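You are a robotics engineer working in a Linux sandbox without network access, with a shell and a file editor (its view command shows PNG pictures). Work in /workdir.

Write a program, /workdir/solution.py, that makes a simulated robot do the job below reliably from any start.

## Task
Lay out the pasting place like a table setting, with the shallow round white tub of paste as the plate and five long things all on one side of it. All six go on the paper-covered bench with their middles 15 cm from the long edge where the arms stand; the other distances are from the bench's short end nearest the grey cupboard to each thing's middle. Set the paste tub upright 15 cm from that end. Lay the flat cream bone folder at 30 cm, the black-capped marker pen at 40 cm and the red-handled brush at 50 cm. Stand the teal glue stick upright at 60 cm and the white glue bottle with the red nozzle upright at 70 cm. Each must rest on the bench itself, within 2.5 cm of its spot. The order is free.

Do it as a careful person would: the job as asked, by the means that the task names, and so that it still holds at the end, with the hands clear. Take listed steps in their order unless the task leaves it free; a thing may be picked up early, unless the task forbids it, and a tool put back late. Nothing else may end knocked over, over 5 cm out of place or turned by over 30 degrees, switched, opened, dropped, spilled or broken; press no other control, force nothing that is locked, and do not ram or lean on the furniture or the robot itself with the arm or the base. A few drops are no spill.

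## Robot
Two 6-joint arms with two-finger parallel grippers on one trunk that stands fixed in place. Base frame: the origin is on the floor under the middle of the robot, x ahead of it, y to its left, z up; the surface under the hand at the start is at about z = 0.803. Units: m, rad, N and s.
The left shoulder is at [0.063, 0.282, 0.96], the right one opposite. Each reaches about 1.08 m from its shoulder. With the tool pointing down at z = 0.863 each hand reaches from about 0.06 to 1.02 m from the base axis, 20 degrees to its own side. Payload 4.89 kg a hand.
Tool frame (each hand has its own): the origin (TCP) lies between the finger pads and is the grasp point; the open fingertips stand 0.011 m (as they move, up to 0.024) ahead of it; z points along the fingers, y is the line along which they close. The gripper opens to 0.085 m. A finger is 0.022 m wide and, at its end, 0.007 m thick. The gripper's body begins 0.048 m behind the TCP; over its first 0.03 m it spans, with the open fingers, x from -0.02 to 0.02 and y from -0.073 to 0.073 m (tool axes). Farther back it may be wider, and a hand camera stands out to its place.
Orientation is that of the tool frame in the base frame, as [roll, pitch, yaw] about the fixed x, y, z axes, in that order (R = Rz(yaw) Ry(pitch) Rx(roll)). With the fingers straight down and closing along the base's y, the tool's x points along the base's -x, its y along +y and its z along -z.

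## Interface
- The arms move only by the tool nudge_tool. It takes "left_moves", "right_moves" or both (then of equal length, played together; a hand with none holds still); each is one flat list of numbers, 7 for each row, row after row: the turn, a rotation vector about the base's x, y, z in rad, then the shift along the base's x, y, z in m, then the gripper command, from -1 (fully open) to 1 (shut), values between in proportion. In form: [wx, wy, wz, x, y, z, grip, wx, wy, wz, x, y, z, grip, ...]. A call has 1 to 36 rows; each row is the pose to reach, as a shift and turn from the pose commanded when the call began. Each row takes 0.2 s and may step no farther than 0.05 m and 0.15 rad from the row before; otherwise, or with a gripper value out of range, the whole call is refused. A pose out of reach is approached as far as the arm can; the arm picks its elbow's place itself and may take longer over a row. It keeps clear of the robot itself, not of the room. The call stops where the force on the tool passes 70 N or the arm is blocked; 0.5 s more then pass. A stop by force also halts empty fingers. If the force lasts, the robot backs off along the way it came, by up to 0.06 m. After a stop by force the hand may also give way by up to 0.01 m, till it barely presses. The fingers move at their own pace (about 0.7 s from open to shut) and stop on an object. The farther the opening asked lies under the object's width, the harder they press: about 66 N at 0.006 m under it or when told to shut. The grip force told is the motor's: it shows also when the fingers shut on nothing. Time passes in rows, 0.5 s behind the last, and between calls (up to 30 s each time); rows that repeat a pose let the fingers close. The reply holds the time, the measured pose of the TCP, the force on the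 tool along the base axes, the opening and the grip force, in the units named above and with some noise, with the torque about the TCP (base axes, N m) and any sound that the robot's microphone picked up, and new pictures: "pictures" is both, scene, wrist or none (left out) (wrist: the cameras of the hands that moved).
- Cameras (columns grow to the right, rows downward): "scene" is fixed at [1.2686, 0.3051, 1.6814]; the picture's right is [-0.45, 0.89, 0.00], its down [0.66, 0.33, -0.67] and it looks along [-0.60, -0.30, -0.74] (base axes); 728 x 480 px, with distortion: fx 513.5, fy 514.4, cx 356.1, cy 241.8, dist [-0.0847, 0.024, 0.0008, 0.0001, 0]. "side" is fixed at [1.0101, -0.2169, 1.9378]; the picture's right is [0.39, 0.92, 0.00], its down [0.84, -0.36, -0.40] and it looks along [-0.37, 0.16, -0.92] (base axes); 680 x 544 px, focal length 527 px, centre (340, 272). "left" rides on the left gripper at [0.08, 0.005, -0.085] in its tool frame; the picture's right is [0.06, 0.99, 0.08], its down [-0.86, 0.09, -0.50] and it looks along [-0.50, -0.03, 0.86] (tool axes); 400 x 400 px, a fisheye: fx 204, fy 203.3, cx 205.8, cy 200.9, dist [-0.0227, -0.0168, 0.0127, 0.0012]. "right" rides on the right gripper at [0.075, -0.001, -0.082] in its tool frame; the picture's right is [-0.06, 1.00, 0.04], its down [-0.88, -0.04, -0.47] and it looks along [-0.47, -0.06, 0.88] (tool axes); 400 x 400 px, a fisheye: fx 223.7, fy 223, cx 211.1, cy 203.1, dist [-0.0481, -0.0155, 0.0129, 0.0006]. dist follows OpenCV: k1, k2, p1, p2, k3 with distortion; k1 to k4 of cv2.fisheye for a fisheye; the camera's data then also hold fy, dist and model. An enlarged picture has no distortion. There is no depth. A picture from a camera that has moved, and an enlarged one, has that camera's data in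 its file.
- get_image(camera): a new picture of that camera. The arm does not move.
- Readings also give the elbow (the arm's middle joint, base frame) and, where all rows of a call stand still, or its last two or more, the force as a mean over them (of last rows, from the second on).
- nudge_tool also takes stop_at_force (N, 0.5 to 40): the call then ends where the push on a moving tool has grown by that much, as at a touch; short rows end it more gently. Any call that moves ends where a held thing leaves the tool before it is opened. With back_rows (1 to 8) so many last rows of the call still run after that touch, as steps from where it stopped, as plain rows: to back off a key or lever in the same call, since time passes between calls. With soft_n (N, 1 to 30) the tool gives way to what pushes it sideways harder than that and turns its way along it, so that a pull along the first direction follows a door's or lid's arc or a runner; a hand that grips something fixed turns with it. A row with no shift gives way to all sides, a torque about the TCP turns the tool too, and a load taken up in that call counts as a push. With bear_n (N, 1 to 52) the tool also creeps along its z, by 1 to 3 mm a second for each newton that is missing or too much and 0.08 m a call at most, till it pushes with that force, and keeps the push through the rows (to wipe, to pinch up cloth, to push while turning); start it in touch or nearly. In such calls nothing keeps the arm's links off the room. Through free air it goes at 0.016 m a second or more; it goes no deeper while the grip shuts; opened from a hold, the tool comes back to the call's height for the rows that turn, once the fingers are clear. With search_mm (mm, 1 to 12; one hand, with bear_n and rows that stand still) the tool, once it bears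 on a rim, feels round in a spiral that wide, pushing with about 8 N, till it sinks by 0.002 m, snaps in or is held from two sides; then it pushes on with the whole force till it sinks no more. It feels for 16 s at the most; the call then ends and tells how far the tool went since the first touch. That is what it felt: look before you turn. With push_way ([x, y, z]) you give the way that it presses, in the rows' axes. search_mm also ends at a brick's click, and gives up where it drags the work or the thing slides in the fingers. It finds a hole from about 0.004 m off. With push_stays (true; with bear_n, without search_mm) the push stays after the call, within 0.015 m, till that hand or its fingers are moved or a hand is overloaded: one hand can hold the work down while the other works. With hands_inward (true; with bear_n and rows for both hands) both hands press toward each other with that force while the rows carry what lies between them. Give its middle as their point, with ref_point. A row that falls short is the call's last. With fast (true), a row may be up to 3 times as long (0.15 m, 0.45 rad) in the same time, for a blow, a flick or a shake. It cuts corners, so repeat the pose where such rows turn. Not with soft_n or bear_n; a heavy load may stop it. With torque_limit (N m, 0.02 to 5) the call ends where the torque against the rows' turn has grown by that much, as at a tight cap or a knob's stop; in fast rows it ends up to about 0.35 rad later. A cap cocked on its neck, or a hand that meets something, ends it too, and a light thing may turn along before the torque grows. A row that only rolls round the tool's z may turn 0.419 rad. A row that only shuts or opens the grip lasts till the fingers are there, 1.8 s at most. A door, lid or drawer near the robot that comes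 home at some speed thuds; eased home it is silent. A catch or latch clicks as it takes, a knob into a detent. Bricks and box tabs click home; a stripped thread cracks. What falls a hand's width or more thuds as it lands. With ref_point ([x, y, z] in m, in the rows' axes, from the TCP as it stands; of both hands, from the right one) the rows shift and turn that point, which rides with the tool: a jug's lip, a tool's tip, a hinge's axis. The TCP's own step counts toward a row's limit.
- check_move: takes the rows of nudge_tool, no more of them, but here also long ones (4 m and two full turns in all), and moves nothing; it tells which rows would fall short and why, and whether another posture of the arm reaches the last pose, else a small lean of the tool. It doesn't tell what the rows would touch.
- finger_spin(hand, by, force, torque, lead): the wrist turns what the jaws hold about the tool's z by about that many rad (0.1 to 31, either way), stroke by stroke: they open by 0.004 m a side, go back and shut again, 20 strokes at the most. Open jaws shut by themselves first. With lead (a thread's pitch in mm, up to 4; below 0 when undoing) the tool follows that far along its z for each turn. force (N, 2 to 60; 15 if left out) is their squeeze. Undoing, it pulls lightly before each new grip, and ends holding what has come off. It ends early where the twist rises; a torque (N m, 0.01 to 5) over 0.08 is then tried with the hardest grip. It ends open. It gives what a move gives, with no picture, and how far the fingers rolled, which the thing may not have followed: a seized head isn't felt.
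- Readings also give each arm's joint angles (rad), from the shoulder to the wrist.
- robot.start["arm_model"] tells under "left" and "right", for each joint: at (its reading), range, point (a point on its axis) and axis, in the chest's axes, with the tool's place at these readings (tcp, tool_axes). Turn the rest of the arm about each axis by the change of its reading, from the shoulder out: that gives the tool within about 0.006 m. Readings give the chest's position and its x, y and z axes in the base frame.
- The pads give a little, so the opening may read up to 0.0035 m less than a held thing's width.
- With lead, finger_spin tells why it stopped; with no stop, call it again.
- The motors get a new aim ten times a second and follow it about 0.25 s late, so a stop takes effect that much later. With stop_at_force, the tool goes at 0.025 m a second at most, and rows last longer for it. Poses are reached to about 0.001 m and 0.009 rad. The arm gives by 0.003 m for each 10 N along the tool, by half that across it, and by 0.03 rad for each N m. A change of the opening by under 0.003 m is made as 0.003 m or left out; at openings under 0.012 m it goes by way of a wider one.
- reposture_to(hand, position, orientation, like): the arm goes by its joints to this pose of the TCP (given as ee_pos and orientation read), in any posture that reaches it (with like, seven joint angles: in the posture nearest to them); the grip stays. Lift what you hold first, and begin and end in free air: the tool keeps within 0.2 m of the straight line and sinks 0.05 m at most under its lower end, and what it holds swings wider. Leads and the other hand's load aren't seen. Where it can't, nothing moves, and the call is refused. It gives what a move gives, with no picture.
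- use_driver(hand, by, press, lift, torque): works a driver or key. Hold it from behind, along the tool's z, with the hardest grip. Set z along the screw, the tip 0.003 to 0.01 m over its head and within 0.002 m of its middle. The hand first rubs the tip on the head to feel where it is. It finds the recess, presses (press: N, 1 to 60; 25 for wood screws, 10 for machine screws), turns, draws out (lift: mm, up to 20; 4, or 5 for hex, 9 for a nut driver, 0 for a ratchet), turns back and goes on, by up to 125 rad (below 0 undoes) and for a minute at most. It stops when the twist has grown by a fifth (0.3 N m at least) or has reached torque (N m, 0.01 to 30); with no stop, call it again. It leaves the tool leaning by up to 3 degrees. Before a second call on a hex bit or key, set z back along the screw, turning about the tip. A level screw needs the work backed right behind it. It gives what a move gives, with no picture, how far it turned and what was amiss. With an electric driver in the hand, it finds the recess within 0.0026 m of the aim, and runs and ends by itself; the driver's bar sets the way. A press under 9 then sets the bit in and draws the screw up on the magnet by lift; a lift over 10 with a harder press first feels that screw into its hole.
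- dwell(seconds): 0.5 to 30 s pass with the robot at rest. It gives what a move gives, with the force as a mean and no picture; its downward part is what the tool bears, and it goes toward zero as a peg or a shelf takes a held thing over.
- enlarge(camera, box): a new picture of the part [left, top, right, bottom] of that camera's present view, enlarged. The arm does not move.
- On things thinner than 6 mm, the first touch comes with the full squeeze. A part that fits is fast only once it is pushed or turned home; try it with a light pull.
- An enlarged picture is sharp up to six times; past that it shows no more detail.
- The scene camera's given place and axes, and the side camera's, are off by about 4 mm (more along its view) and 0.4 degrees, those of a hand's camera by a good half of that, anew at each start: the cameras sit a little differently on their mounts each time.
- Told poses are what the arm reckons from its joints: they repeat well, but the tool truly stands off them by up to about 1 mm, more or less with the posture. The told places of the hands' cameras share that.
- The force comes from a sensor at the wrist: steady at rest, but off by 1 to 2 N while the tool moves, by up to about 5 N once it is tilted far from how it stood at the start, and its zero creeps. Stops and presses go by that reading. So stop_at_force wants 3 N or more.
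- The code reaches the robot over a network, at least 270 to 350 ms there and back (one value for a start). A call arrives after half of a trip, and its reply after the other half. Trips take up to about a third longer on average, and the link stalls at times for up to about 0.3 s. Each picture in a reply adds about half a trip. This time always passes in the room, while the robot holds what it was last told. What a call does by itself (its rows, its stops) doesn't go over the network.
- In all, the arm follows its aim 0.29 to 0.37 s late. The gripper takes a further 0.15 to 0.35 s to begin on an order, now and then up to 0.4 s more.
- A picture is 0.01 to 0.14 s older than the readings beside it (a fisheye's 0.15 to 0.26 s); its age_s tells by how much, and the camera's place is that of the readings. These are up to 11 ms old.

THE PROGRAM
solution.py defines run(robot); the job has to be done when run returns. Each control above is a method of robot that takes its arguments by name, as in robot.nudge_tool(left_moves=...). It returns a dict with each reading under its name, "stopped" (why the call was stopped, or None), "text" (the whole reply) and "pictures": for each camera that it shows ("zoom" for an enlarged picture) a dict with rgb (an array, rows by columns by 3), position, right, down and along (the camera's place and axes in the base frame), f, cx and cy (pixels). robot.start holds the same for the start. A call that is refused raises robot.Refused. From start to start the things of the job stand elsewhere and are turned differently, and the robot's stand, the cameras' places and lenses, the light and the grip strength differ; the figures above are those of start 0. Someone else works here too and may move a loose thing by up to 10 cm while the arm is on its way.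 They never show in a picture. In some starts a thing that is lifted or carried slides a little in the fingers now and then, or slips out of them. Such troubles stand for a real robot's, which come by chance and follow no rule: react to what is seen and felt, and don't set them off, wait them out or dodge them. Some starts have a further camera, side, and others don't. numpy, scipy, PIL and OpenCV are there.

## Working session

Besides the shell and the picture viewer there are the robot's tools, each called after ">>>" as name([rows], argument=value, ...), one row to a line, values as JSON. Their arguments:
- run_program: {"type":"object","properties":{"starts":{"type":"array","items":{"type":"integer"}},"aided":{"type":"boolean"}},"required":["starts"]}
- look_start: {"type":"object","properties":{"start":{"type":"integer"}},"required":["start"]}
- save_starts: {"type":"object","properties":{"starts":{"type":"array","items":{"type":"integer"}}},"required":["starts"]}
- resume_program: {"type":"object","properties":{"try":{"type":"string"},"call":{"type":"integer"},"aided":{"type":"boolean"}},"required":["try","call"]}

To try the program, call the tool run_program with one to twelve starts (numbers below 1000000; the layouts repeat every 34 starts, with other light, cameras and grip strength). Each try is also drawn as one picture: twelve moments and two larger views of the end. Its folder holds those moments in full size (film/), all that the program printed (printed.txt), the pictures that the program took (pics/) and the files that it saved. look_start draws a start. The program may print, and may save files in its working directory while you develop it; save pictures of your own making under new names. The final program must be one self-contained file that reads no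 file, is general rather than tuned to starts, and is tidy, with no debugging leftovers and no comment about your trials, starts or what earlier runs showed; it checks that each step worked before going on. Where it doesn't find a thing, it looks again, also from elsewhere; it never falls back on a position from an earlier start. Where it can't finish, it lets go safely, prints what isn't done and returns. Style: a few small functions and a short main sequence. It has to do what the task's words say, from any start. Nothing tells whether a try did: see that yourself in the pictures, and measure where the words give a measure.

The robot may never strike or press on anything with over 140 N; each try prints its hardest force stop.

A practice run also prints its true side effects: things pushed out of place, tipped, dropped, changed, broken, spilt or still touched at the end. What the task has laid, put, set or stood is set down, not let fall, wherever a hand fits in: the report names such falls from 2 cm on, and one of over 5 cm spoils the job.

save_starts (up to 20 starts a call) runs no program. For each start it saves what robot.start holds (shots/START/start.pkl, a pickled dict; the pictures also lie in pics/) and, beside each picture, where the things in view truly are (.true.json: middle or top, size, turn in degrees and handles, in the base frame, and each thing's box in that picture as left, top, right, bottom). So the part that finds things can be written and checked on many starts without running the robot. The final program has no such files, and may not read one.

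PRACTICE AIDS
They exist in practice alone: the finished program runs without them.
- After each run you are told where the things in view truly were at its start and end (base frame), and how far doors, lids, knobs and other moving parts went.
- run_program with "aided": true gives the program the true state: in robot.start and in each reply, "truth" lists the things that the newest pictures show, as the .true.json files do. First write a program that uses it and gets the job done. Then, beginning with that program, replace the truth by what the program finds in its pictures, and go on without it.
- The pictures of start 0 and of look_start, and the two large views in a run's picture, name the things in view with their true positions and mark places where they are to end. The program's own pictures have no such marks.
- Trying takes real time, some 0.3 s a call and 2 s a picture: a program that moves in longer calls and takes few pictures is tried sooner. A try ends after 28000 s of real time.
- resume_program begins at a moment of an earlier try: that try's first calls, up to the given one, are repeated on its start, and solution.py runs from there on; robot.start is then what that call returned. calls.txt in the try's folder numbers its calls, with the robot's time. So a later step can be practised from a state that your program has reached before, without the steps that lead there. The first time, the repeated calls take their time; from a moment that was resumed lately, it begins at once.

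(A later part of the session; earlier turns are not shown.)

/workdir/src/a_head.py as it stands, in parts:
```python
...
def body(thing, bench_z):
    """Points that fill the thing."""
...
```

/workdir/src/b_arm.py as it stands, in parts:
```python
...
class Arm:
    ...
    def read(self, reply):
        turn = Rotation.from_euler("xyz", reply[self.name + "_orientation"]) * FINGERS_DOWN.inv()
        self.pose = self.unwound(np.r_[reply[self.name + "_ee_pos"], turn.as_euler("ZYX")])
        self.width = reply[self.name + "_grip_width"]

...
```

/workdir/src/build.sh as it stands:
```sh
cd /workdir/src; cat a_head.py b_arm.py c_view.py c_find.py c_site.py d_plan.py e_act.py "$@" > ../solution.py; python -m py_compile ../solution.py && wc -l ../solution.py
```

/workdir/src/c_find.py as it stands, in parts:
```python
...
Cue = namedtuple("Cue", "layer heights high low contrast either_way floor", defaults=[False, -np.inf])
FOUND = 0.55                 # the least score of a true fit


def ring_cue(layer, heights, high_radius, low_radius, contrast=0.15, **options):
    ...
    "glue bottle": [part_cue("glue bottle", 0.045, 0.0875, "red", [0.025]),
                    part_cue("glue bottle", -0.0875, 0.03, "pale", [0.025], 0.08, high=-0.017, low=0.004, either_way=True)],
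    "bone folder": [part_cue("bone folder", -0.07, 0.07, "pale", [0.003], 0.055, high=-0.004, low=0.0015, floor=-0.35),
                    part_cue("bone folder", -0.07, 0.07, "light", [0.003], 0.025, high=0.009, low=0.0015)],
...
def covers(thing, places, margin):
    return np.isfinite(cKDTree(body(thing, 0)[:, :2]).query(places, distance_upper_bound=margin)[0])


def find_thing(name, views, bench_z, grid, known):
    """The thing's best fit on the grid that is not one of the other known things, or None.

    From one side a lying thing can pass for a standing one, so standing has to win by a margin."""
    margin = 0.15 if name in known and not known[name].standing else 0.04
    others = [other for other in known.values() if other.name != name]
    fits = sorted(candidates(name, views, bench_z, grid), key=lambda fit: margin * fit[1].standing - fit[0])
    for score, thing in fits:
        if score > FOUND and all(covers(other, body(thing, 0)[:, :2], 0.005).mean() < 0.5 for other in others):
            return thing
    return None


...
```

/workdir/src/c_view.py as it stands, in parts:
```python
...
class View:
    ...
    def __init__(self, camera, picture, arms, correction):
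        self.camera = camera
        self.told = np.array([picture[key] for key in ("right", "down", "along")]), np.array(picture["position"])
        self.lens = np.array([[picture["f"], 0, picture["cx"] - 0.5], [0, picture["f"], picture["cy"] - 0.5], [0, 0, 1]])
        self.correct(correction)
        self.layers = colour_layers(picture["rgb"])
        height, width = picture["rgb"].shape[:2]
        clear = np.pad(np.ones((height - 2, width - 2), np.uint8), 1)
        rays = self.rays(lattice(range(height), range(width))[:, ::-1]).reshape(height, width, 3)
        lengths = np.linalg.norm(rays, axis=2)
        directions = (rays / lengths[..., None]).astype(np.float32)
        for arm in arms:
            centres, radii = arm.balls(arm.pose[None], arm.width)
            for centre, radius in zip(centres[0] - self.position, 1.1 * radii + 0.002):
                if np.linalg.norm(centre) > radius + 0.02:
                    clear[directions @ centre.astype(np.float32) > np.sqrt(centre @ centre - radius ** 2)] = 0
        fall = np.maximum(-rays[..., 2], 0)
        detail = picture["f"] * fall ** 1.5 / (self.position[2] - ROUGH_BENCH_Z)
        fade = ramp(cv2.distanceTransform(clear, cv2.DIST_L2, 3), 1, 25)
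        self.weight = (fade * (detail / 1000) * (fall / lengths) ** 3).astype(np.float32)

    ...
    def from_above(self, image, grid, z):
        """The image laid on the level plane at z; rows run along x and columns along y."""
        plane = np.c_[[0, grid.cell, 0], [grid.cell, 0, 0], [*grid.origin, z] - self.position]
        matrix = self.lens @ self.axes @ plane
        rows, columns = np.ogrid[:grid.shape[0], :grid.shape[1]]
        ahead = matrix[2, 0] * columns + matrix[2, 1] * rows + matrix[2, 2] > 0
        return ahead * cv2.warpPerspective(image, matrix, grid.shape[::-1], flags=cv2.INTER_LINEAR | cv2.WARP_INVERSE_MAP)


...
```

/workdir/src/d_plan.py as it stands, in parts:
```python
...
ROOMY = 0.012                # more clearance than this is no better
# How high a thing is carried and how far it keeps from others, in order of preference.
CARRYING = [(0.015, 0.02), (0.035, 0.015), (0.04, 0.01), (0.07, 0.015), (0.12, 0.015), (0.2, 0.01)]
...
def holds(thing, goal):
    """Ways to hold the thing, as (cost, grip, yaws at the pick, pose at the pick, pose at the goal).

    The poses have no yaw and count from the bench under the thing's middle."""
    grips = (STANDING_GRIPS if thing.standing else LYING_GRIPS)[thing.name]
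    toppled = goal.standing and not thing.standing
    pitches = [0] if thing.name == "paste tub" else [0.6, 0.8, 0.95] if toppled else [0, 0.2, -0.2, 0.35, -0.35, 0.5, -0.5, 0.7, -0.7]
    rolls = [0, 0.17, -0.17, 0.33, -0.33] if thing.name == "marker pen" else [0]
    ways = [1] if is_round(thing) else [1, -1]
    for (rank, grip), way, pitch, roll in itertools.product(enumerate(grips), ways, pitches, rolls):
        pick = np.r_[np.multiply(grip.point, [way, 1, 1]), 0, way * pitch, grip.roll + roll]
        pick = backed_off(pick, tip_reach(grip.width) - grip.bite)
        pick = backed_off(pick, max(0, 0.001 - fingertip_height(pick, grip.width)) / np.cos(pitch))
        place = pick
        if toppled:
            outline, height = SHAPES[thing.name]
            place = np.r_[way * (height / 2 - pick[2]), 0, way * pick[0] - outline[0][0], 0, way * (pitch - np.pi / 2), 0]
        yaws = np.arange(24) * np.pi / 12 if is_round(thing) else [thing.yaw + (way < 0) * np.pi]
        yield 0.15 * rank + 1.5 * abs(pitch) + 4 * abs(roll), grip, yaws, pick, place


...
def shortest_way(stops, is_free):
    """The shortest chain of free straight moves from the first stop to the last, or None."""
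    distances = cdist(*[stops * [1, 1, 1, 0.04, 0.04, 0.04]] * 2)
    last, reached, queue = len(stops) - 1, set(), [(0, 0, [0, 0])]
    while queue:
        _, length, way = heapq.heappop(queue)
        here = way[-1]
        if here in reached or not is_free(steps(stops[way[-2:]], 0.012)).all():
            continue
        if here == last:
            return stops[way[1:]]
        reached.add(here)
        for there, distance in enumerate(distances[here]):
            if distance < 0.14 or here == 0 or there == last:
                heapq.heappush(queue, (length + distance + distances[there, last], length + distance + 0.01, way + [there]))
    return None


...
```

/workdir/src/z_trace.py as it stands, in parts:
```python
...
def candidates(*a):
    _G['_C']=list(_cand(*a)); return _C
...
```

```bash
cd /workdir/src; python - <<'EOF'
def sub(f,a,b):
    s=open(f).read(); assert s.count(a)==1,(f,a); open(f,'w').write(s.replace(a,b))
sub('c_view.py','''        self.lens = np.array([[picture["f"], 0, picture["cx"] - 0.5], [0, picture["f"], picture["cy"] - 0.5], [0, 0, 1]])
''','''        focal = picture["f"]
        self.lens = np.array([[focal, 0, picture["cx"] - 0.5], [0, focal, picture["cy"] - 0.5], [0, 0, 1]])
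''')
sub('c_view.py','detail = picture["f"] * fall','detail = focal * fall')
sub('c_view.py','''        return ahead * cv2.warpPerspective(image, matrix, grid.shape[::-1], flags=cv2.INTER_LINEAR | cv2.WARP_INVERSE_MAP)''',
'''        flags = cv2.INTER_LINEAR | cv2.WARP_INVERSE_MAP
        return ahead * cv2.warpPerspective(image, matrix, grid.shape[::-1], flags=flags)''')
sub('c_find.py','''[0.025], 0.08, high=-0.017, low=0.004, either_way=True)],''','''[0.025], 0.08,
                             high=-0.017, low=0.004, either_way=True)],''')
sub('d_plan.py','''    pitches = [0] if thing.name == "paste tub" else [0.6, 0.8, 0.95] if toppled else [0, 0.2, -0.2, 0.35, -0.35, 0.5, -0.5, 0.7, -0.7]
''','''    pitches = [0] if thing.name == "paste tub" else RAISING_PITCHES if toppled else PITCHES
''')
sub('d_plan.py','''# How high a thing''','''PITCHES = [0, 0.2, -0.2, 0.35, -0.35, 0.5, -0.5, 0.7, -0.7]
RAISING_PITCHES = [0.6, 0.8, 0.95]     # for standing a toppled thing up again
# How high a thing''')
sub('d_plan.py','''                heapq.heappush(queue, (length + distance + distances[there, last], length + distance + 0.01, way + [there]))
''','''                gone = length + distance + 0.01
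                heapq.heappush(queue, (gone + distances[there, last], gone, way + [there]))
''')
EOF
sh build.sh z_trace.py
```

```text
947 ../solution.py
```

>>> run_program(starts=[309,311,312,313,314,315,317,318,319,320,323,333])

```text
start 309: the program ran to its end; ended at 432 s after 202 calls; force stops 0; side effects: none; picture: runs/014_start309/film.png
truly, at the start (base frame, m): paste tub middle [0.667, 0.32, 0.825], turned -59.0 degrees; bare bench strip top [0.505, -0.12, 0.804], turned 85.0 degrees; bone folder middle [0.763, 0.071, 0.807], turned 179.0 degrees; marker pen middle [0.745, -0.084, 0.814], turned 80.0 degrees; paste brush middle [0.786, 0.15, 0.813], turned -177.0 degrees; glue stick middle [0.884, -0.198, 0.853], turned 152.0 degrees; glue bottle middle [0.584, -0.246, 0.892], turned 1.0 degrees; tape roll middle [0.764, -0.284, 0.877], turned to 0.0 degrees (shut 0.0, open 360.0); blank wall middle [0.666, -0.416, 0.805], turned to 0.0 degrees (shut 0.0, open 90.0); tape dispenser middle [0.796, -0.288, 0.852], turned -7.0 degrees; tape strip end middle [0.844, -0.294, 0.887], turned -7.0 degrees; tape strip middle [0.874, -0.298, 0.887], turned -7.0 degrees; blank wall middle [0.628, -0.501, 0.805], turned to 0.0 degrees (shut 0.0, open 90.0); greyboard blank middle [0.69, -0.477, 0.805], turned 111.0 degrees; blank wall middle [0.752, -0.454, 0.805], turned to 0.0 degrees (shut 0.0, open 90.0)
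truly, at the end (base frame, m): paste tub middle [0.573, 0.347, 0.825], turned -65.0 degrees; bare bench strip top [0.505, -0.12, 0.804], turned 85.0 degrees; bone folder middle [0.558, 0.196, 0.807], turned 175.0 degrees; marker pen middle [0.55, 0.095, 0.814], turned -5.0 degrees; paste brush middle [0.538, -0.002, 0.813], turned 175.0 degrees; glue stick middle [0.532, -0.103, 0.853], turned 162.0 degrees; glue bottle middle [0.522, -0.202, 0.892], turned 10.0 degrees
truly, parts that move: tape roll turns from 0 (shut) to 360 (open) degrees: 0 at the start, 0 to 0 on the way, 0 at the end; blank wall turns from 0 (shut) to 90 (open) degrees: 0 at the start, 0 to 0 on the way, 0 at the end; blank wall turns from 0 (shut) to 90 (open) degrees: 0 at the start, 0 to 0 on the way, 0 at the end; blank wall turns from 0 (shut) to 90 (open) degrees: 0 at the start, 0 to 0 on the way, 0 at the end; blank wall turns from 0 (shut) to 90 (open) degrees: 0 at the start, 0 to 0 on the way, 0 at the end; blank wall turns from 0 (shut) to 90 (open) degrees: 0 at the start, 0 to 0 on the way, 0 at the end
real 556 s ['All six things are in place.']

start 311: the program ran to its end; ended at 327 s after 165 calls; force stops 0; side effects: none; picture: runs/014_start311/film.png
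truly, at the start (base frame, m): paste tub middle [0.743, 0.275, 0.83], turned -157.0 degrees; bare bench strip top [0.533, -0.144, 0.81], turned 89.0 degrees; bone folder middle [0.682, 0.09, 0.813], turned 179.0 degrees; marker pen middle [0.699, -0.056, 0.819], turned 79.0 degrees; paste brush middle [0.894, 0.117, 0.818], turned 163.0 degrees; glue stick middle [0.822, -0.144, 0.858], turned 104.0 degrees; glue bottle middle [0.569, -0.296, 0.897], turned 39.0 degrees; tape roll middle [0.803, -0.288, 0.882], turned to 0.0 degrees (shut 0.0, open 360.0); tape strip end middle [0.884, -0.293, 0.892], turned -3.0 degrees; tape dispenser middle [0.835, -0.29, 0.857], turned -3.0 degrees; tape strip middle [0.914, -0.295, 0.893], turned -3.0 degrees; blank wall middle [0.758, -0.449, 0.81], turned to 0.0 degrees (shut 0.0, open 90.0); greyboard blank middle [0.796, -0.502, 0.81], turned 126.0 degrees; blank wall middle [0.743, -0.541, 0.81], turned to 0.0 degrees (shut 0.0, open 90.0); blank wall middle [0.85, -0.464, 0.81], turned to 0.0 degrees (shut 0.0, open 90.0)
truly, at the end (base frame, m): paste tub middle [0.568, 0.326, 0.83], turned -161.0 degrees; bare bench strip top [0.533, -0.144, 0.81], turned 89.0 degrees; bone folder middle [0.565, 0.175, 0.813], turned 178.0 degrees; marker pen middle [0.563, 0.074, 0.819], turned -2.0 degrees; paste brush middle [0.559, -0.025, 0.818], turned 179.0 degrees; glue stick middle [0.558, -0.126, 0.858], turned 116.0 degrees; glue bottle middle [0.558, -0.225, 0.897], turned 41.0 degrees
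truly, parts that move: tape roll turns from 0 (shut) to 360 (open) degrees: 0 at the start, 0 to 0 on the way, 0 at the end; blank wall turns from 0 (shut) to 90 (open) degrees: 0 at the start, 0 to 0 on the way, 0 at the end; blank wall turns from 0 (shut) to 90 (open) degrees: 0 at the start, 0 to 0 on the way, 0 at the end; blank wall turns from 0 (shut) to 90 (open) degrees: 0 at the start, 0 to 0 on the way, 0 at the end; blank wall turns from 0 (shut) to 90 (open) degrees: 0 at the start, 0 to 0 on the way, 0 at the end; blank wall turns from 0 (shut) to 90 (open) degrees: 0 at the start, 0 to 0 on the way, 0 at the end
real 440 s ['All six things are in place.']

start 312: the program ran to its end; ended at 324 s after 165 calls; force stops 0; side effects: none; picture: runs/014_start312/film.png
truly, at the start (base frame, m): paste tub middle [0.687, 0.1, 0.826], turned 10.0 degrees; bare bench strip top [0.531, -0.192, 0.805], turned 84.0 degrees; bone folder middle [0.713, -0.079, 0.808], turned 161.0 degrees; marker pen middle [0.655, -0.2, 0.814], turned 92.0 degrees; paste brush middle [0.879, -0.003, 0.814], turned -170.0 degrees; glue stick middle [0.715, -0.24, 0.854], turned -74.0 degrees; glue bottle middle [0.515, -0.337, 0.893], turned -2.0 degrees; tape roll middle [0.789, -0.358, 0.877], turned to 0.0 degrees (shut 0.0, open 360.0); blank wall middle [0.678, -0.49, 0.806], turned to 0.0 degrees (shut 0.0, open 90.0); blank wall middle [0.635, -0.572, 0.806], turned to 0.0 degrees (shut 0.0, open 90.0); greyboard blank middle [0.698, -0.553, 0.806], turned 107.0 degrees; tape dispenser middle [0.821, -0.362, 0.852], turned -8.0 degrees; tape strip end middle [0.869, -0.369, 0.888], turned -8.0 degrees; blank wall middle [0.761, -0.533, 0.806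], turned to 0.0 degrees (shut 0.0, open 90.0); tape strip middle [0.899, -0.373, 0.888], turned -8.0 degrees; blank wall middle [0.717, -0.616, 0.806], turned to 0.0 degrees (shut 0.0, open 90.0)
truly, at the end (base frame, m): paste tub middle [0.602, 0.274, 0.826], turned 17.0 degrees; bare bench strip top [0.531, -0.192, 0.805], turned 84.0 degrees; bone folder middle [0.584, 0.125, 0.808], turned 174.0 degrees; marker pen middle [0.575, 0.026, 0.814], turned 174.0 degrees; paste brush middle [0.565, -0.074, 0.814], turned 174.0 degrees; glue stick middle [0.557, -0.174, 0.854], turned -64.0 degrees; glue bottle middle [0.549, -0.274, 0.893], turned -8.0 degrees
truly, parts that move: tape roll turns from 0 (shut) to 360 (open) degrees: 0 at the start, 0 to 0 on the way, 0 at the end; blank wall turns from 0 (shut) to 90 (open) degrees: 0 at the start, 0 to 0 on the way, 0 at the end; blank wall turns from 0 (shut) to 90 (open) degrees: 0 at the start, 0 to 0 on the way, 0 at the end; blank wall turns from 0 (shut) to 90 (open) degrees: 0 at the start, 0 to 0 on the way, 0 at the end; blank wall turns from 0 (shut) to 90 (open) degrees: 0 at the start, 0 to 0 on the way, 0 at the end
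real 445 s ['All six things are in place.']

start 313: the program ran to its end; ended at 341 s after 167 calls; force stops 0; side effects: none; picture: runs/014_start313/film.png
truly, at the start (base frame, m): paste tub middle [0.627, 0.466, 0.819], turned -21.0 degrees; bare bench strip top [0.491, -0.074, 0.799], turned 93.0 degrees; bone folder middle [0.728, 0.099, 0.801], turned -171.0 degrees; marker pen middle [0.804, -0.048, 0.808], turned 73.0 degrees; paste brush middle [0.807, 0.187, 0.807], turned -164.0 degrees; glue stick middle [0.651, -0.073, 0.847], turned 98.0 degrees; glue bottle middle [0.463, -0.382, 0.886], turned 131.0 degrees; tape roll middle [0.771, -0.199, 0.871], turned to 0.0 degrees (shut 0.0, open 360.0); tape strip end middle [0.852, -0.198, 0.881], turned 1.0 degrees; tape dispenser middle [0.803, -0.198, 0.846], turned 1.0 degrees; blank wall middle [0.7, -0.37, 0.799], turned to 0.0 degrees (shut 0.0, open 90.0); blank wall middle [0.769, -0.307, 0.799], turned to 0.0 degrees (shut 0.0, open 90.0); tape strip middle [0.882, -0.197, 0.881], turned 1.0 degrees; greyboard blank middle [0.766, -0.374, 0.799], turned 87.0 degrees; blank wall middle [0.762, -0.44, 0.799], turned to 0.0 degrees (shut 0.0, open 90.0); blank wall middle [0.832, -0.377, 0.799], turned to 0.0 degrees (shut 0.0, open 90.0)
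truly, at the end (base frame, m): paste tub middle [0.493, 0.399, 0.819], turned -18.0 degrees; bare bench strip top [0.491, -0.074, 0.799], turned 93.0 degrees; bone folder middle [0.5, 0.248, 0.801], turned -177.0 degrees; marker pen middle [0.504, 0.147, 0.808], turned 3.0 degrees; paste brush middle [0.508, 0.047, 0.807], turned -177.0 degrees; glue stick middle [0.514, -0.052, 0.847], turned 116.0 degrees; glue bottle middle [0.519, -0.152, 0.886], turned 149.0 degrees
truly, parts that move: tape roll turns from 0 (shut) to 360 (open) degrees: 0 at the start, 0 to 0 on the way, 0 at the end; blank wall turns from 0 (shut) to 90 (open) degrees: 0 at the start, 0 to 0 on the way, 0 at the end; blank wall turns from 0 (shut) to 90 (open) degrees: 0 at the start, 0 to 0 on the way, 0 at the end; blank wall turns from 0 (shut) to 90 (open) degrees: 0 at the start, 0 to 0 on the way, 0 at the end; blank wall turns from 0 (shut) to 90 (open) degrees: 0 at the start, 0 to 0 on the way, 0 at the end; blank wall turns from 0 (shut) to 90 (open) degrees: 0 at the start, 0 to 0 on the way, 0 at the end
real 457 s ['All six things are in place.']

start 314: the program ran to its end; ended at 350 s after 167 calls; force stops 0; side effects: none; picture: runs/014_start314/film.png
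truly, at the start (base frame, m): paste tub middle [0.576, 0.339, 0.825], turned 66.0 degrees; bare bench strip top [0.564, -0.044, 0.804], turned 92.0 degrees; bone folder middle [0.814, 0.161, 0.807], turned 174.0 degrees; marker pen middle [0.933, 0.02, 0.813], turned 87.0 degrees; paste brush middle [0.805, 0.252, 0.813], turned 166.0 degrees; glue stick middle [0.698, -0.241, 0.853], turned 77.0 degrees; glue bottle middle [0.535, -0.431, 0.892], turned -62.0 degrees; tape roll middle [0.841, -0.176, 0.876], turned to 0.0 degrees (shut 0.0, open 360.0); blank wall middle [0.797, -0.3, 0.805], turned to 0.0 degrees (shut 0.0, open 90.0); blank wall middle [0.767, -0.388, 0.805], turned to 0.0 degrees (shut 0.0, open 90.0); masking tape roll middle [0.853, 0.492, 0.849], turned 100.0 degrees; greyboard blank middle [0.826, -0.359, 0.805], turned 116.0 degrees; tape dispenser middle [0.872, -0.176, 0.851], turned 0.0 degrees; masking tape roll middle [0.852, 0.489, 0.819], turned 70.0 degrees; tape strip end middle [0.922, -0.176, 0.887], turned 0.0 degrees; blank wall middle [0.886, -0.33, 0.805], turned to 0.0 degrees (shut 0.0, open 90.0)
truly, at the end (base frame, m): paste tub middle [0.577, 0.428, 0.825], turned 68.0 degrees; bare bench strip top [0.564, -0.044, 0.804], turned 92.0 degrees; bone folder middle [0.582, 0.276, 0.807], turned -178.0 degrees; marker pen middle [0.584, 0.175, 0.813], turned 4.0 degrees; paste brush middle [0.583, 0.076, 0.813], turned -178.0 degrees; glue stick middle [0.585, -0.025, 0.853], turned 79.0 degrees; glue bottle middle [0.592, -0.122, 0.892], turned -61.0 degrees
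truly, parts that move: tape roll turns from 0 (shut) to 360 (open) degrees: 0 at the start, 0 to 0 on the way, 0 at the end; blank wall turns from 0 (shut) to 90 (open) degrees: 0 at the start, 0 to 0 on the way, 0 at the end; blank wall turns from 0 (shut) to 90 (open) degrees: 0 at the start, 0 to 0 on the way, 0 at the end; blank wall turns from 0 (shut) to 90 (open) degrees: 0 at the start, 0 to 0 on the way, 0 at the end; blank wall turns from 0 (shut) to 90 (open) degrees: 0 at the start, 0 to 0 on the way, 0 at the end; blank wall turns from 0 (shut) to 90 (open) degrees: 0 at the start, 0 to 0 on the way, 0 at the end
real 474 s ['All six things are in place.']

start 315: the program ran to its end; ended at 326 s after 165 calls; force stops 0; side effects: none; picture: runs/014_start315/film.png
truly, at the start (base frame, m): paste tub middle [0.546, 0.446, 0.824], turned 127.0 degrees; bare bench strip top [0.505, -0.092, 0.804], turned 88.0 degrees; bone folder middle [0.686, 0.06, 0.806], turned 170.0 degrees; marker pen middle [0.548, -0.002, 0.813], turned 88.0 degrees; paste brush middle [0.797, 0.159, 0.812], turned -165.0 degrees; glue stick middle [0.763, -0.095, 0.852], turned -1.0 degrees; glue bottle middle [0.599, -0.358, 0.891], turned -113.0 degrees; tape roll middle [0.772, -0.242, 0.876], turned to 0.0 degrees (shut 0.0, open 360.0); masking tape roll middle [0.866, 0.365, 0.848], turned 173.0 degrees; masking tape roll middle [0.868, 0.363, 0.818], turned 143.0 degrees; tape dispenser middle [0.804, -0.244, 0.851], turned -4.0 degrees; tape strip end middle [0.853, -0.248, 0.886], turned -4.0 degrees; tape strip middle [0.883, -0.25, 0.886], turned -4.0 degrees; blank wall middle [0.756, -0.355, 0.804], turned to 0.0 degrees (shut 0.0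, open 90.0)
truly, at the end (base frame, m): paste tub middle [0.55, 0.378, 0.824], turned 125.0 degrees; bare bench strip top [0.505, -0.092, 0.804], turned 88.0 degrees; bone folder middle [0.544, 0.226, 0.806], turned 178.0 degrees; marker pen middle [0.536, 0.128, 0.813], turned 177.0 degrees; paste brush middle [0.532, 0.027, 0.812], turned 177.0 degrees; glue stick middle [0.529, -0.074, 0.852], turned 11.0 degrees; glue bottle middle [0.524, -0.174, 0.891], turned -100.0 degrees; grey cord middle [0.558, -0.713, 0.805]
truly, parts that move: tape roll turns from 0 (shut) to 360 (open) degrees: 0 at the start, 0 to 0 on the way, 0 at the end; blank wall turns from 0 (shut) to 90 (open) degrees: 0 at the start, 0 to 0 on the way, 0 at the end; blank wall turns from 0 (shut) to 90 (open) degrees: 0 at the start, 0 to 0 on the way, 0 at the end; blank wall turns from 0 (shut) to 90 (open) degrees: 0 at the start, 0 to 0 on the way, 0 at the end; blank wall turns from 0 (shut) to 90 (open) degrees: 0 at the start, 0 to 0 on the way, 0 at the end; blank wall turns from 0 (shut) to 90 (open) degrees: 0 at the start, 0 to 0 on the way, 0 at the end
real 438 s ['All six things are in place.']

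start 317: the program ran to its end; ended at 403 s after 199 calls; force stops 0; side effects: none; picture: runs/014_start317/film.png
truly, at the start (base frame, m): paste tub middle [0.557, 0.434, 0.823], turned -3.0 degrees; bare bench strip top [0.563, -0.077, 0.803], turned 90.0 degrees; bone folder middle [0.723, 0.079, 0.806], turned 164.0 degrees; marker pen middle [0.678, -0.04, 0.812], turned 92.0 degrees; paste brush middle [0.821, 0.222, 0.811], turned -164.0 degrees; glue stick middle [0.654, -0.213, 0.851], turned 34.0 degrees; glue bottle middle [0.512, -0.248, 0.89], turned -54.0 degrees; tape roll middle [0.835, -0.217, 0.875], turned to 0.0 degrees (shut 0.0, open 360.0); blank wall middle [0.679, -0.383, 0.803], turned to 0.0 degrees (shut 0.0, open 90.0); blank wall middle [0.764, -0.343, 0.803], turned to 0.0 degrees (shut 0.0, open 90.0); tape dispenser middle [0.867, -0.219, 0.85], turned -2.0 degrees; tape strip end middle [0.916, -0.221, 0.885], turned -2.0 degrees; greyboard blank middle [0.741, -0.405, 0.803], turned 70.0 degrees; tape strip middle [0.946, -0.222, 0.886], turned -2.0 degrees; blank wall middle [0.719, -0.468, 0.803], turned to 0.0 degrees (shut 0.0, open 90.0); masking tape roll middle [0.881, 0.456, 0.848], turned 108.0 degrees
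truly, at the end (base frame, m): paste tub middle [0.592, 0.393, 0.823], turned -3.0 degrees; bare bench strip top [0.563, -0.077, 0.803], turned 90.0 degrees; bone folder middle [0.591, 0.242, 0.806], turned 180.0 degrees; marker pen middle [0.588, 0.143, 0.812], turned 180.0 degrees; paste brush middle [0.587, 0.042, 0.811], turned 179.0 degrees; glue stick middle [0.587, -0.058, 0.851], turned 48.0 degrees; glue bottle middle [0.587, -0.157, 0.89], turned -54.0 degrees
truly, parts that move: tape roll turns from 0 (shut) to 360 (open) degrees: 0 at the start, 0 to 0 on the way, 0 at the end; blank wall turns from 0 (shut) to 90 (open) degrees: 0 at the start, 0 to 0 on the way, 0 at the end; blank wall turns from 0 (shut) to 90 (open) degrees: 0 at the start, 0 to 0 on the way, 0 at the end; blank wall turns from 0 (shut) to 90 (open) degrees: 0 at the start, 0 to 0 on the way, 0 at the end; blank wall turns from 0 (shut) to 90 (open) degrees: 0 at the start, 0 to 0 on the way, 0 at the end; blank wall turns from 0 (shut) to 90 (open) degrees: 0 at the start, 0 to 0 on the way, 0 at the end; kitchen scale tare button slides from 0 (shut) to 2 (open) mm: -0 at the start, -0 to -0 on the way, -0 at the end
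real 520 s ['All six things are in place.']

start 318: the program ran to its end; ended at 340 s after 165 calls; force stops 0; side effects: none; picture: runs/014_start318/film.png
truly, at the start (base frame, m): paste tub middle [0.651, 0.286, 0.827], turned -116.0 degrees; bare bench strip top [0.509, -0.148, 0.807], turned 85.0 degrees; bone folder middle [0.759, 0.02, 0.81], turned -175.0 degrees; marker pen middle [0.906, -0.039, 0.816], turned 98.0 degrees; paste brush middle [0.787, 0.128, 0.816], turned -171.0 degrees; glue stick middle [0.637, -0.181, 0.856], turned 79.0 degrees; glue bottle middle [0.586, -0.413, 0.895], turned 101.0 degrees; tape roll middle [0.767, -0.313, 0.879], turned to 0.0 degrees (shut 0.0, open 360.0); tape dispenser middle [0.799, -0.317, 0.854], turned -7.0 degrees; tape strip end middle [0.848, -0.323, 0.89], turned -7.0 degrees; blank wall middle [0.685, -0.429, 0.808], turned to 0.0 degrees (shut 0.0, open 90.0); tape strip middle [0.877, -0.327, 0.89], turned -7.0 degrees; blank wall middle [0.776, -0.45, 0.808], turned to 0.0 degrees (shut 0.0, open 90.0); greyboard blank middle [0.72, -0.485, 0.808], turned 122.0 degrees; masking tape roll middle [0.909, 0.288, 0.852], turned -174.0 degrees; blank wall middle [0.664, -0.52, 0.808], turned to 0.0 degrees (shut 0.0, open 90.0)
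truly, at the end (base frame, m): paste tub middle [0.581, 0.319, 0.827], turned -121.0 degrees; bare bench strip top [0.509, -0.148, 0.807], turned 85.0 degrees; bone folder middle [0.565, 0.169, 0.81], turned 174.0 degrees; marker pen middle [0.552, 0.071, 0.816], turned 175.0 degrees; paste brush middle [0.542, -0.03, 0.816], turned 174.0 degrees; glue stick middle [0.534, -0.129, 0.856], turned 89.0 degrees; glue bottle middle [0.526, -0.228, 0.895], turned 111.0 degrees
truly, parts that move: tape roll turns from 0 (shut) to 360 (open) degrees: 0 at the start, 0 to 0 on the way, 0 at the end; blank wall turns from 0 (shut) to 90 (open) degrees: 0 at the start, 0 to 0 on the way, 0 at the end; blank wall turns from 0 (shut) to 90 (open) degrees: 0 at the start, 0 to 0 on the way, 0 at the end; blank wall turns from 0 (shut) to 90 (open) degrees: 0 at the start, 0 to 0 on the way, 0 at the end; blank wall turns from 0 (shut) to 90 (open) degrees: 0 at the start, 0 to 0 on the way, 0 at the end; blank wall turns from 0 (shut) to 90 (open) degrees: 0 at the start, 0 to 0 on the way, 0 at the end
real 469 s ['All six things are in place.']

start 319: the program ran to its end; ended at 321 s after 169 calls; force stops 0; side effects: none; picture: runs/014_start319/film.png
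truly, at the start (base frame, m): paste tub middle [0.554, 0.506, 0.829], turned -125.0 degrees; bare bench strip top [0.536, -0.045, 0.809], turned 92.0 degrees; bone folder middle [0.665, 0.112, 0.812], turned -178.0 degrees; marker pen middle [0.638, 0.016, 0.818], turned 96.0 degrees; paste brush middle [0.775, 0.212, 0.817], turned -178.0 degrees; glue stick middle [0.772, -0.047, 0.857], turned 171.0 degrees; glue bottle middle [0.641, -0.362, 0.896], turned 128.0 degrees; tape roll middle [0.814, -0.173, 0.881], turned to 0.0 degrees (shut 0.0, open 360.0); tape dispenser middle [0.846, -0.173, 0.856], turned 0.0 degrees; tape strip end middle [0.895, -0.173, 0.891], turned 0.0 degrees; blank wall middle [0.753, -0.306, 0.81], turned to 0.0 degrees (shut 0.0, open 90.0); tape strip middle [0.925, -0.173, 0.892], turned 0.0 degrees
truly, at the end (base frame, m): paste tub middle [0.544, 0.427, 0.829], turned -122.0 degrees; bare bench strip top [0.536, -0.045, 0.809], turned 92.0 degrees; bone folder middle [0.55, 0.275, 0.812], turned -178.0 degrees; marker pen middle [0.551, 0.176, 0.818], turned -178.0 degrees; paste brush middle [0.555, 0.075, 0.817], turned -178.0 degrees; glue stick middle [0.56, -0.025, 0.857], turned 173.0 degrees; glue bottle middle [0.565, -0.124, 0.896], turned 131.0 degrees
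truly, parts that move: tape roll turns from 0 (shut) to 360 (open) degrees: 0 at the start, 0 to 0 on the way, 0 at the end; blank wall turns from 0 (shut) to 90 (open) degrees: 0 at the start, 0 to 0 on the way, 0 at the end; blank wall turns from 0 (shut) to 90 (open) degrees: 0 at the start, 0 to 0 on the way, 0 at the end; blank wall turns from 0 (shut) to 90 (open) degrees: 0 at the start, 0 to 0 on the way, 0 at the end; blank wall turns from 0 (shut) to 90 (open) degrees: 0 at the start, 0 to 0 on the way, 0 at the end; blank wall turns from 0 (shut) to 90 (open) degrees: 0 at the start, 0 to 0 on the way, 0 at the end
real 457 s ['All six things are in place.']

start 320: the program ran to its end; ended at 391 s after 196 calls; force stops 0; side effects: none; picture: runs/014_start320/film.png
truly, at the start (base frame, m): paste tub middle [0.657, 0.288, 0.83], turned -151.0 degrees; bare bench strip top [0.482, -0.106, 0.81], turned 86.0 degrees; bone folder middle [0.884, 0.092, 0.813], turned -173.0 degrees; marker pen middle [0.844, -0.093, 0.819], turned 73.0 degrees; paste brush middle [0.796, 0.174, 0.818], turned -173.0 degrees; glue stick middle [0.777, 0.01, 0.858], turned -126.0 degrees; glue bottle middle [0.543, -0.181, 0.897], turned -12.0 degrees; tape roll middle [0.743, -0.266, 0.882], turned to 0.0 degrees (shut 0.0, open 360.0); tape strip end middle [0.824, -0.275, 0.892], turned -6.0 degrees; tape dispenser middle [0.775, -0.27, 0.857], turned -6.0 degrees; tape strip middle [0.854, -0.278, 0.893], turned -6.0 degrees; blank wall middle [0.701, -0.38, 0.811], turned to 0.0 degrees (shut 0.0, open 90.0)
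truly, at the end (base frame, m): paste tub middle [0.543, 0.362, 0.83], turned -156.0 degrees; bare bench strip top [0.482, -0.106, 0.81], turned 86.0 degrees; bone folder middle [0.531, 0.211, 0.813], turned 175.0 degrees; marker pen middle [0.523, 0.111, 0.819], turned -5.0 degrees; paste brush middle [0.514, 0.013, 0.818], turned 175.0 degrees; glue stick middle [0.507, -0.089, 0.858], turned -116.0 degrees; glue bottle middle [0.5, -0.187, 0.897], turned -2.0 degrees; grey cord middle [0.52, -0.757, 0.812]
truly, parts that move: tape roll turns from 0 (shut) to 360 (open) degrees: 0 at the start, 0 to 0 on the way, 0 at the end; blank wall turns from 0 (shut) to 90 (open) degrees: 0 at the start, 0 to 0 on the way, 0 at the end; blank wall turns from 0 (shut) to 90 (open) degrees: 0 at the start, 0 to 0 on the way, 0 at the end; blank wall turns from 0 (shut) to 90 (open) degrees: 0 at the start, 0 to 0 on the way, 0 at the end; blank wall turns from 0 (shut) to 90 (open) degrees: 0 at the start, 0 to 0 on the way, 0 at the end; blank wall turns from 0 (shut) to 90 (open) degrees: 0 at the start, 0 to 0 on the way, 0 at the end
real 499 s ['All six things are in place.']

start 323: the program ran to its end; ended at 348 s after 167 calls; force stops 0; side effects: none; picture: runs/014_start323/film.png
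truly, at the start (base frame, m): paste tub middle [0.744, 0.434, 0.814], turned 143.0 degrees; bare bench strip top [0.569, -0.094, 0.794], turned 93.0 degrees; bone folder middle [0.85, 0.105, 0.796], turned 175.0 degrees; marker pen middle [0.912, -0.047, 0.803], turned 90.0 degrees; paste brush middle [0.845, 0.174, 0.802], turned -169.0 degrees; glue stick middle [0.781, -0.068, 0.842], turned -94.0 degrees; glue bottle middle [0.592, -0.289, 0.881], turned 24.0 degrees; tape roll middle [0.849, -0.218, 0.866], turned to 0.0 degrees (shut 0.0, open 360.0); masking tape roll middle [0.962, 0.425, 0.838], turned 112.0 degrees; masking tape roll middle [0.961, 0.423, 0.808], turned 82.0 degrees; tape dispenser middle [0.881, -0.217, 0.841], turned 1.0 degrees; tape strip end middle [0.93, -0.216, 0.876], turned 1.0 degrees; blank wall middle [0.782, -0.405, 0.794], turned to 0.0 degrees (shut 0.0, open 90.0); tape strip middle [0.96, -0.215, 0.876], turned 1.0 degrees
truly, at the end (base frame, m): paste tub middle [0.567, 0.378, 0.814], turned 130.0 degrees; bare bench strip top [0.569, -0.094, 0.794], turned 93.0 degrees; bone folder middle [0.575, 0.228, 0.796], turned -177.0 degrees; marker pen middle [0.58, 0.127, 0.803], turned 3.0 degrees; paste brush middle [0.584, 0.027, 0.802], turned -177.0 degrees; glue stick middle [0.592, -0.072, 0.842], turned -76.0 degrees; glue bottle middle [0.597, -0.171, 0.881], turned 43.0 degrees
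truly, parts that move: tape roll turns from 0 (shut) to 360 (open) degrees: 0 at the start, 0 to 0 on the way, 0 at the end; blank wall turns from 0 (shut) to 90 (open) degrees: 0 at the start, 0 to 0 on the way, 0 at the end; blank wall turns from 0 (shut) to 90 (open) degrees: 0 at the start, 0 to 0 on the way, 0 at the end; blank wall turns from 0 (shut) to 90 (open) degrees: 0 at the start, 0 to 0 on the way, 0 at the end; blank wall turns from 0 (shut) to 90 (open) degrees: 0 at the start, 0 to 0 on the way, 0 at the end; blank wall turns from 0 (shut) to 90 (open) degrees: 0 at the start, 0 to 0 on the way, 0 at the end
real 476 s ['All six things are in place.']

start 333: the program ran to its end; ended at 338 s after 166 calls; force stops 0; side effects: none; picture: runs/014_start333/film.png
truly, at the start (base frame, m): paste tub middle [0.514, 0.412, 0.817], turned -10.0 degrees; bare bench strip top [0.466, -0.149, 0.797], turned 85.0 degrees; bone folder middle [0.731, 0.045, 0.799], turned -178.0 degrees; marker pen middle [0.587, -0.06, 0.806], turned 75.0 degrees; paste brush middle [0.767, 0.1, 0.805], turned -179.0 degrees; glue stick middle [0.547, -0.213, 0.845], turned -59.0 degrees; glue bottle middle [0.503, -0.338, 0.884], turned 2.0 degrees; tape roll middle [0.725, -0.313, 0.869], turned to 0.0 degrees (shut 0.0, open 360.0); tape strip end middle [0.805, -0.323, 0.879], turned -7.0 degrees; tape dispenser middle [0.757, -0.317, 0.844], turned -7.0 degrees; tape strip middle [0.835, -0.327, 0.879], turned -7.0 degrees; masking tape roll middle [0.86, 0.283, 0.841], turned 144.0 degrees; blank wall middle [0.639, -0.44, 0.797], turned to 0.0 degrees (shut 0.0, open 90.0); masking tape roll middle [0.86, 0.281, 0.811], turned 114.0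 degrees; blank wall middle [0.558, -0.487, 0.797], turned to 0.0 degrees (shut 0.0, open 90.0); greyboard blank middle [0.621, -0.504, 0.797], turned 75.0 degrees
truly, at the end (base frame, m): paste tub middle [0.534, 0.317, 0.817], turned -18.0 degrees; bare bench strip top [0.466, -0.149, 0.797], turned 85.0 degrees; bone folder middle [0.52, 0.167, 0.799], turned 175.0 degrees; marker pen middle [0.512, 0.067, 0.806], turned -5.0 degrees; paste brush middle [0.501, -0.032, 0.805], turned 175.0 degrees; glue stick middle [0.501, -0.131, 0.845], turned -42.0 degrees; glue bottle middle [0.482, -0.231, 0.884], turned 12.0 degrees; blank wall middle [0.558, -0.487, 0.797], turned to 0.0 degrees (shut 0.0, open 90.0); blank wall middle [0.604, -0.568, 0.797], turned to 0.0 degrees (shut 0.0, open 90.0)
truly, parts that move: tape roll turns from 0 (shut) to 360 (open) degrees: 0 at the start, 0 to 0 on the way, 0 at the end; blank wall turns from 0 (shut) to 90 (open) degrees: 0 at the start, 0 to 0 on the way, 0 at the end; blank wall turns from 0 (shut) to 90 (open) degrees: 0 at the start, 0 to 0 on the way, 0 at the end; blank wall turns from 0 (shut) to 90 (open) degrees: 0 at the start, 0 to 0 on the way, 0 at the end; blank wall turns from 0 (shut) to 90 (open) degrees: 0 at the start, 0 to 0 on the way, 0 at the end; blank wall turns from 0 (shut) to 90 (open) degrees: 0 at the start, 0 to 0 on the way, 0 at the end; kitchen scale tare button slides from 0 (shut) to 2 (open) mm: -0 at the start, -0 to -0 on the way, -0 at the end
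real 459 s ['All six things are in place.']
```

```bash
cd /workdir; cat > dev/sum.sh <<'EOF'
cd /workdir/runs; grep -H "Looking" $1_*/trace.txt | sed 's/trace.txt//' | cut -c5-150; grep -ho "lift 0\.[0-9]*" $1_*/trace.txt | sort | uniq -c
python - $1 <<'PY'
import glob,re,sys
for f in sorted(glob.glob(sys.argv[1]+'_*/trace.txt')):
    plan=''; n=0
    for l in open(f):
        if l.startswith('PLAN'): plan=l; n+=1
        m=re.search(r'lift ([\d.]+).*pick dz ([-\d.]+) w ([\d.]+) set dz ([-\d.]+) w ([\d.]+)',l)
        if m:
            lift,a,w,b,v=map(float,m.groups()); cost=float(re.search(r'cost ([\d.]+)',plan)[1])
            if lift>.041 or abs(a-b)>.004 or abs(w-v)>.002 or abs(a)>.004 or cost>4.5: print(f[4:-10],' '.join(plan.split()[1:6]),l.strip())
    if n!=6: print(f[4:-10],n,'moves')
PY
EOF
sh dev/sum.sh 014; sh dev/sum.sh 013 | grep "pick dz"; sh dev/sum.sh 012 | grep "set dz"
```

```text
start309/:Looking again: the paste tub has moved.
start317/:Looking again: something is in the way of the paste tub.
start320/:Looking again: the glue bottle is not seen where it should be.
     69 lift 0.015
      3 lift 0.035
start309 7 moves
start311 glue stick right cost 0.87 lift 0.015 legs 1 cpu 0.1 pick dz 0.0000 w 0.0244 set dz 0.0152 w 0.0244
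start317 7 moves
start333 glue stick right cost 0.58 lift 0.015 legs 1 cpu 0.1 pick dz -0.0002 w 0.0249 set dz 0.0153 w 0.0244
start206 glue stick right cost 0.66 lift 0.015 legs 1 cpu 0.0 pick dz 0.0003 w 0.0248 set dz 0.0147 w 0.0244
start233 glue bottle right cost 1.10 lift 0.015 legs 4 cpu 1.3 pick dz 0.0003 w 0.0297 set dz 0.0108 w 0.0145
start233 glue bottle left cost 1.80 lift 0.069 legs 2 cpu 0.6 pick dz 0.0007 w 0.0607 set dz 0.0058 w 0.0607
start236 glue bottle right cost 0.52 lift 0.015 legs 1 cpu 0.0 pick dz -0.0003 w 0.0297 set dz 0.0166 w 0.0231
start237 glue stick right cost 0.85 lift 0.015 legs 1 cpu 0.1 pick dz 0.0006 w 0.0244 set dz 0.0078 w 0.0244
start205 paste brush left cost 0.90 lift 0.015 legs 1 cpu 0.1 pick dz -0.0008 w 0.0245 set dz 0.0149 w 0.0000
start205 glue bottle right cost 0.57 lift 0.015 legs 1 cpu 0.0 pick dz 0.0003 w 0.0292 set dz 0.0063 w 0.0288
start214 paste tub left cost 0.67 lift 0.015 legs 1 cpu 0.0 pick dz -0.0001 w 0.0038 set dz 0.0147 w 0.0000
start222 glue bottle right cost 0.58 lift 0.015 legs 1 cpu 0.1 pick dz 0.0004 w 0.0296 set dz 0.0165 w 0.0231
```

```bash
cd /workdir; grep -B5 -A4 "Looking" runs/014_start320/trace.txt | cut -c1-200;
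```

```text
    near marker pen | tub 0.38(0.542,0.362) | pen 0.74(0.843,-0.091) | brush 0.79(0.515,0.013) | stick_LYING 0.15(0.757,-0.105) | bottle 0.63(0.544,-0.042) | folder 0.44(0.529,0.213) cpu 0.9 call 94
  lift 0.015 legs 4 cpu 0.5 pick dz -0.0013 w 0.0168 set dz -0.0014 w 0.0164
    marker pen | tub 0.46(0.542,0.363) | pen 0.81(0.524,0.113) | brush 0.75(0.515,0.013) | stick 0.84(0.777,0.011) | bottle 0.64(0.549,-0.047) | folder 0.60(0.530,0.211) cpu 0.9 call 106
goto glue bottle right cost 1.48 grip (0, 0, 0.141) open 0.058 [ 0.549 -0.047  0.967  0.262  0.     0.   ] [ 0.5   -0.187  0.967  0.184  0.     0.   ] cpu 1.1
    glue bottle | tub 0.41(0.543,0.363) | pen 0.77(0.523,0.112) | brush 0.77(0.515,0.013) | stick 0.84(0.777,0.011) | bottle_LYING 0.55(0.540,0.006) | folder 0.51(0.531,0.115) cpu 0.9 call 110
Looking again: the glue bottle is not seen where it should be.
    survey | tub 0.76(0.543,0.361) | pen 0.80(0.523,0.113) | brush 0.76(0.516,0.013) | stick 0.85(0.777,0.011) | bottle 0.85(0.543,-0.181) | folder 0.72(0.531,0.211) cpu 8.7 call 135
goto glue bottle right cost 1.43 grip (0, 0, 0.141) open 0.058 [ 0.543 -0.181  0.967 -0.     0.     0.   ] [ 0.5   -0.187  0.967  0.184  0.     0.   ] cpu 0.3
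    glue bottle | tub 0.40(0.542,0.363) | pen 0.68(0.521,0.110) | brush 0.75(0.515,0.012) | stick 0.84(0.777,0.011) | bottle 0.84(0.543,-0.180) | folder 0.43(0.521,0.115) cpu 0.8 call 139
PLAN glue bottle right cost 0.58 grip (0, 0, 0.141) open 0.058 [ 0.543 -0.18   0.967  0.     0.     0.   ] [ 0.5   -0.187  0.967  0.184  0.     0.   ] cpu 0.3
```

View /workdir/runs/014_start320/film.png

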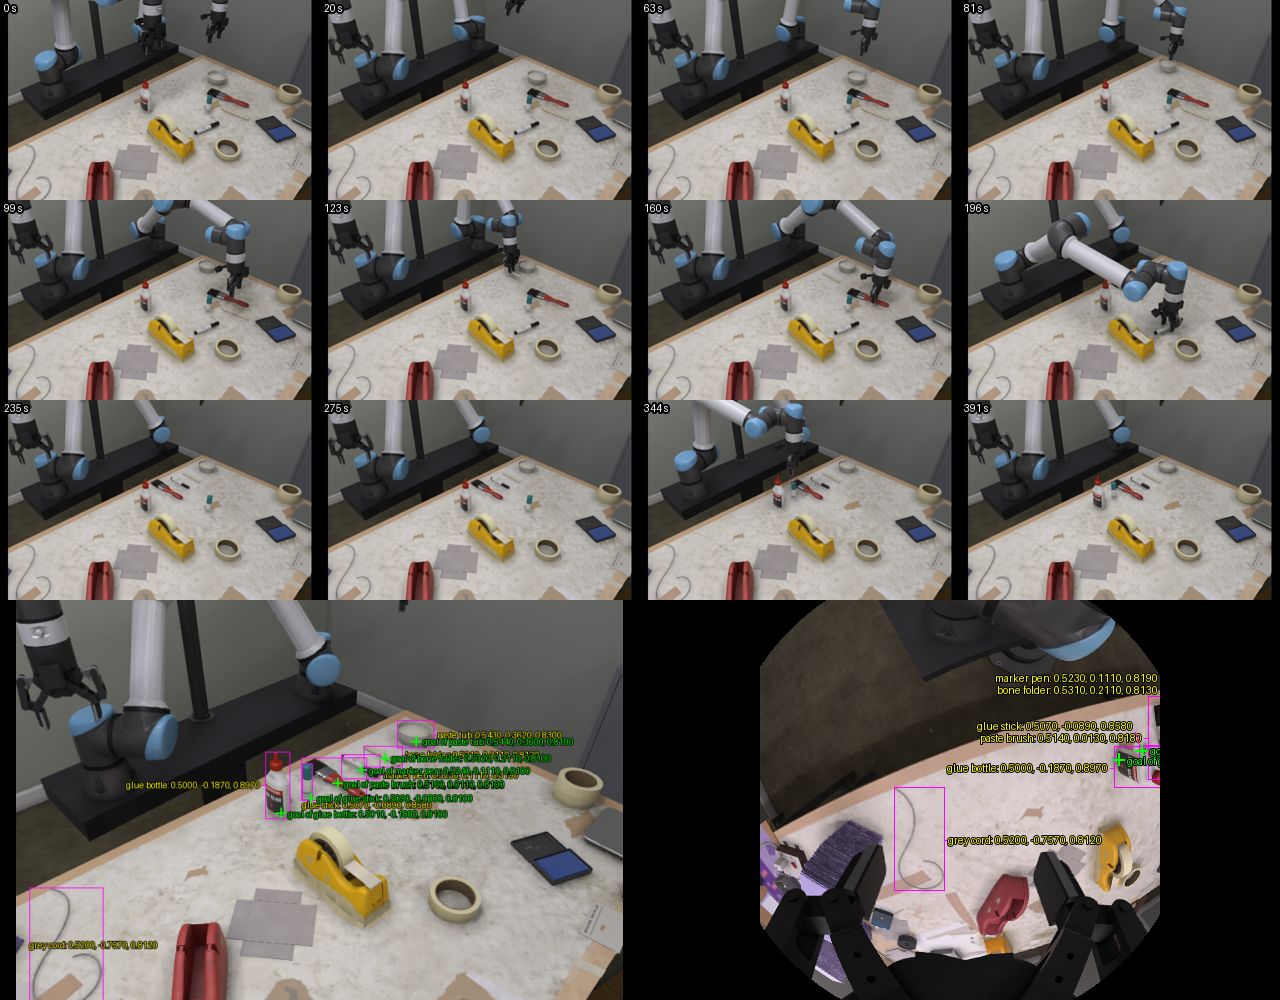

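```bash
cd /workdir/src; python - <<'EOF'
def sub(f,a,b):
    s=open(f).read(); assert s.count(a)==1,(f,a); open(f,'w').write(s.replace(a,b))
sub('c_find.py','''    margin = 0.15 if name in known and not known[name].standing else 0.04
    others = [other for other in known.values() if other.name != name]
    fits = sorted(candidates(name, views, bench_z, grid), key=lambda fit: margin * fit[1].standing - fit[0])
    for score, thing in fits:
        if score > FOUND and all(covers(other, body(thing, 0)[:, :2], 0.005).mean() < 0.5 for other in others):
''','''    old, others = known.get(name), [other for other in known.values() if other.name != name]
    margin = 0.15 if old and not old.standing else 0.04
    fits = sorted(candidates(name, views, bench_z, grid), key=lambda fit: margin * fit[1].standing - fit[0])
    for score, thing in fits:
        least = FOUND_ELSEWHERE if old and np.linalg.norm(thing.xy - old.xy) > 0.04 else FOUND
        if score > least and all(covers(other, body(thing, 0)[:, :2], 0.005).mean() < 0.5 for other in others):
''')
sub('c_find.py','''# the least score of a true fit
''','''# the least score of a true fit
FOUND_ELSEWHERE = 0.7        # the same, away from where the thing is known to be
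''')
EOF
sh build.sh z_trace.py
```

```text
949 ../solution.py
```

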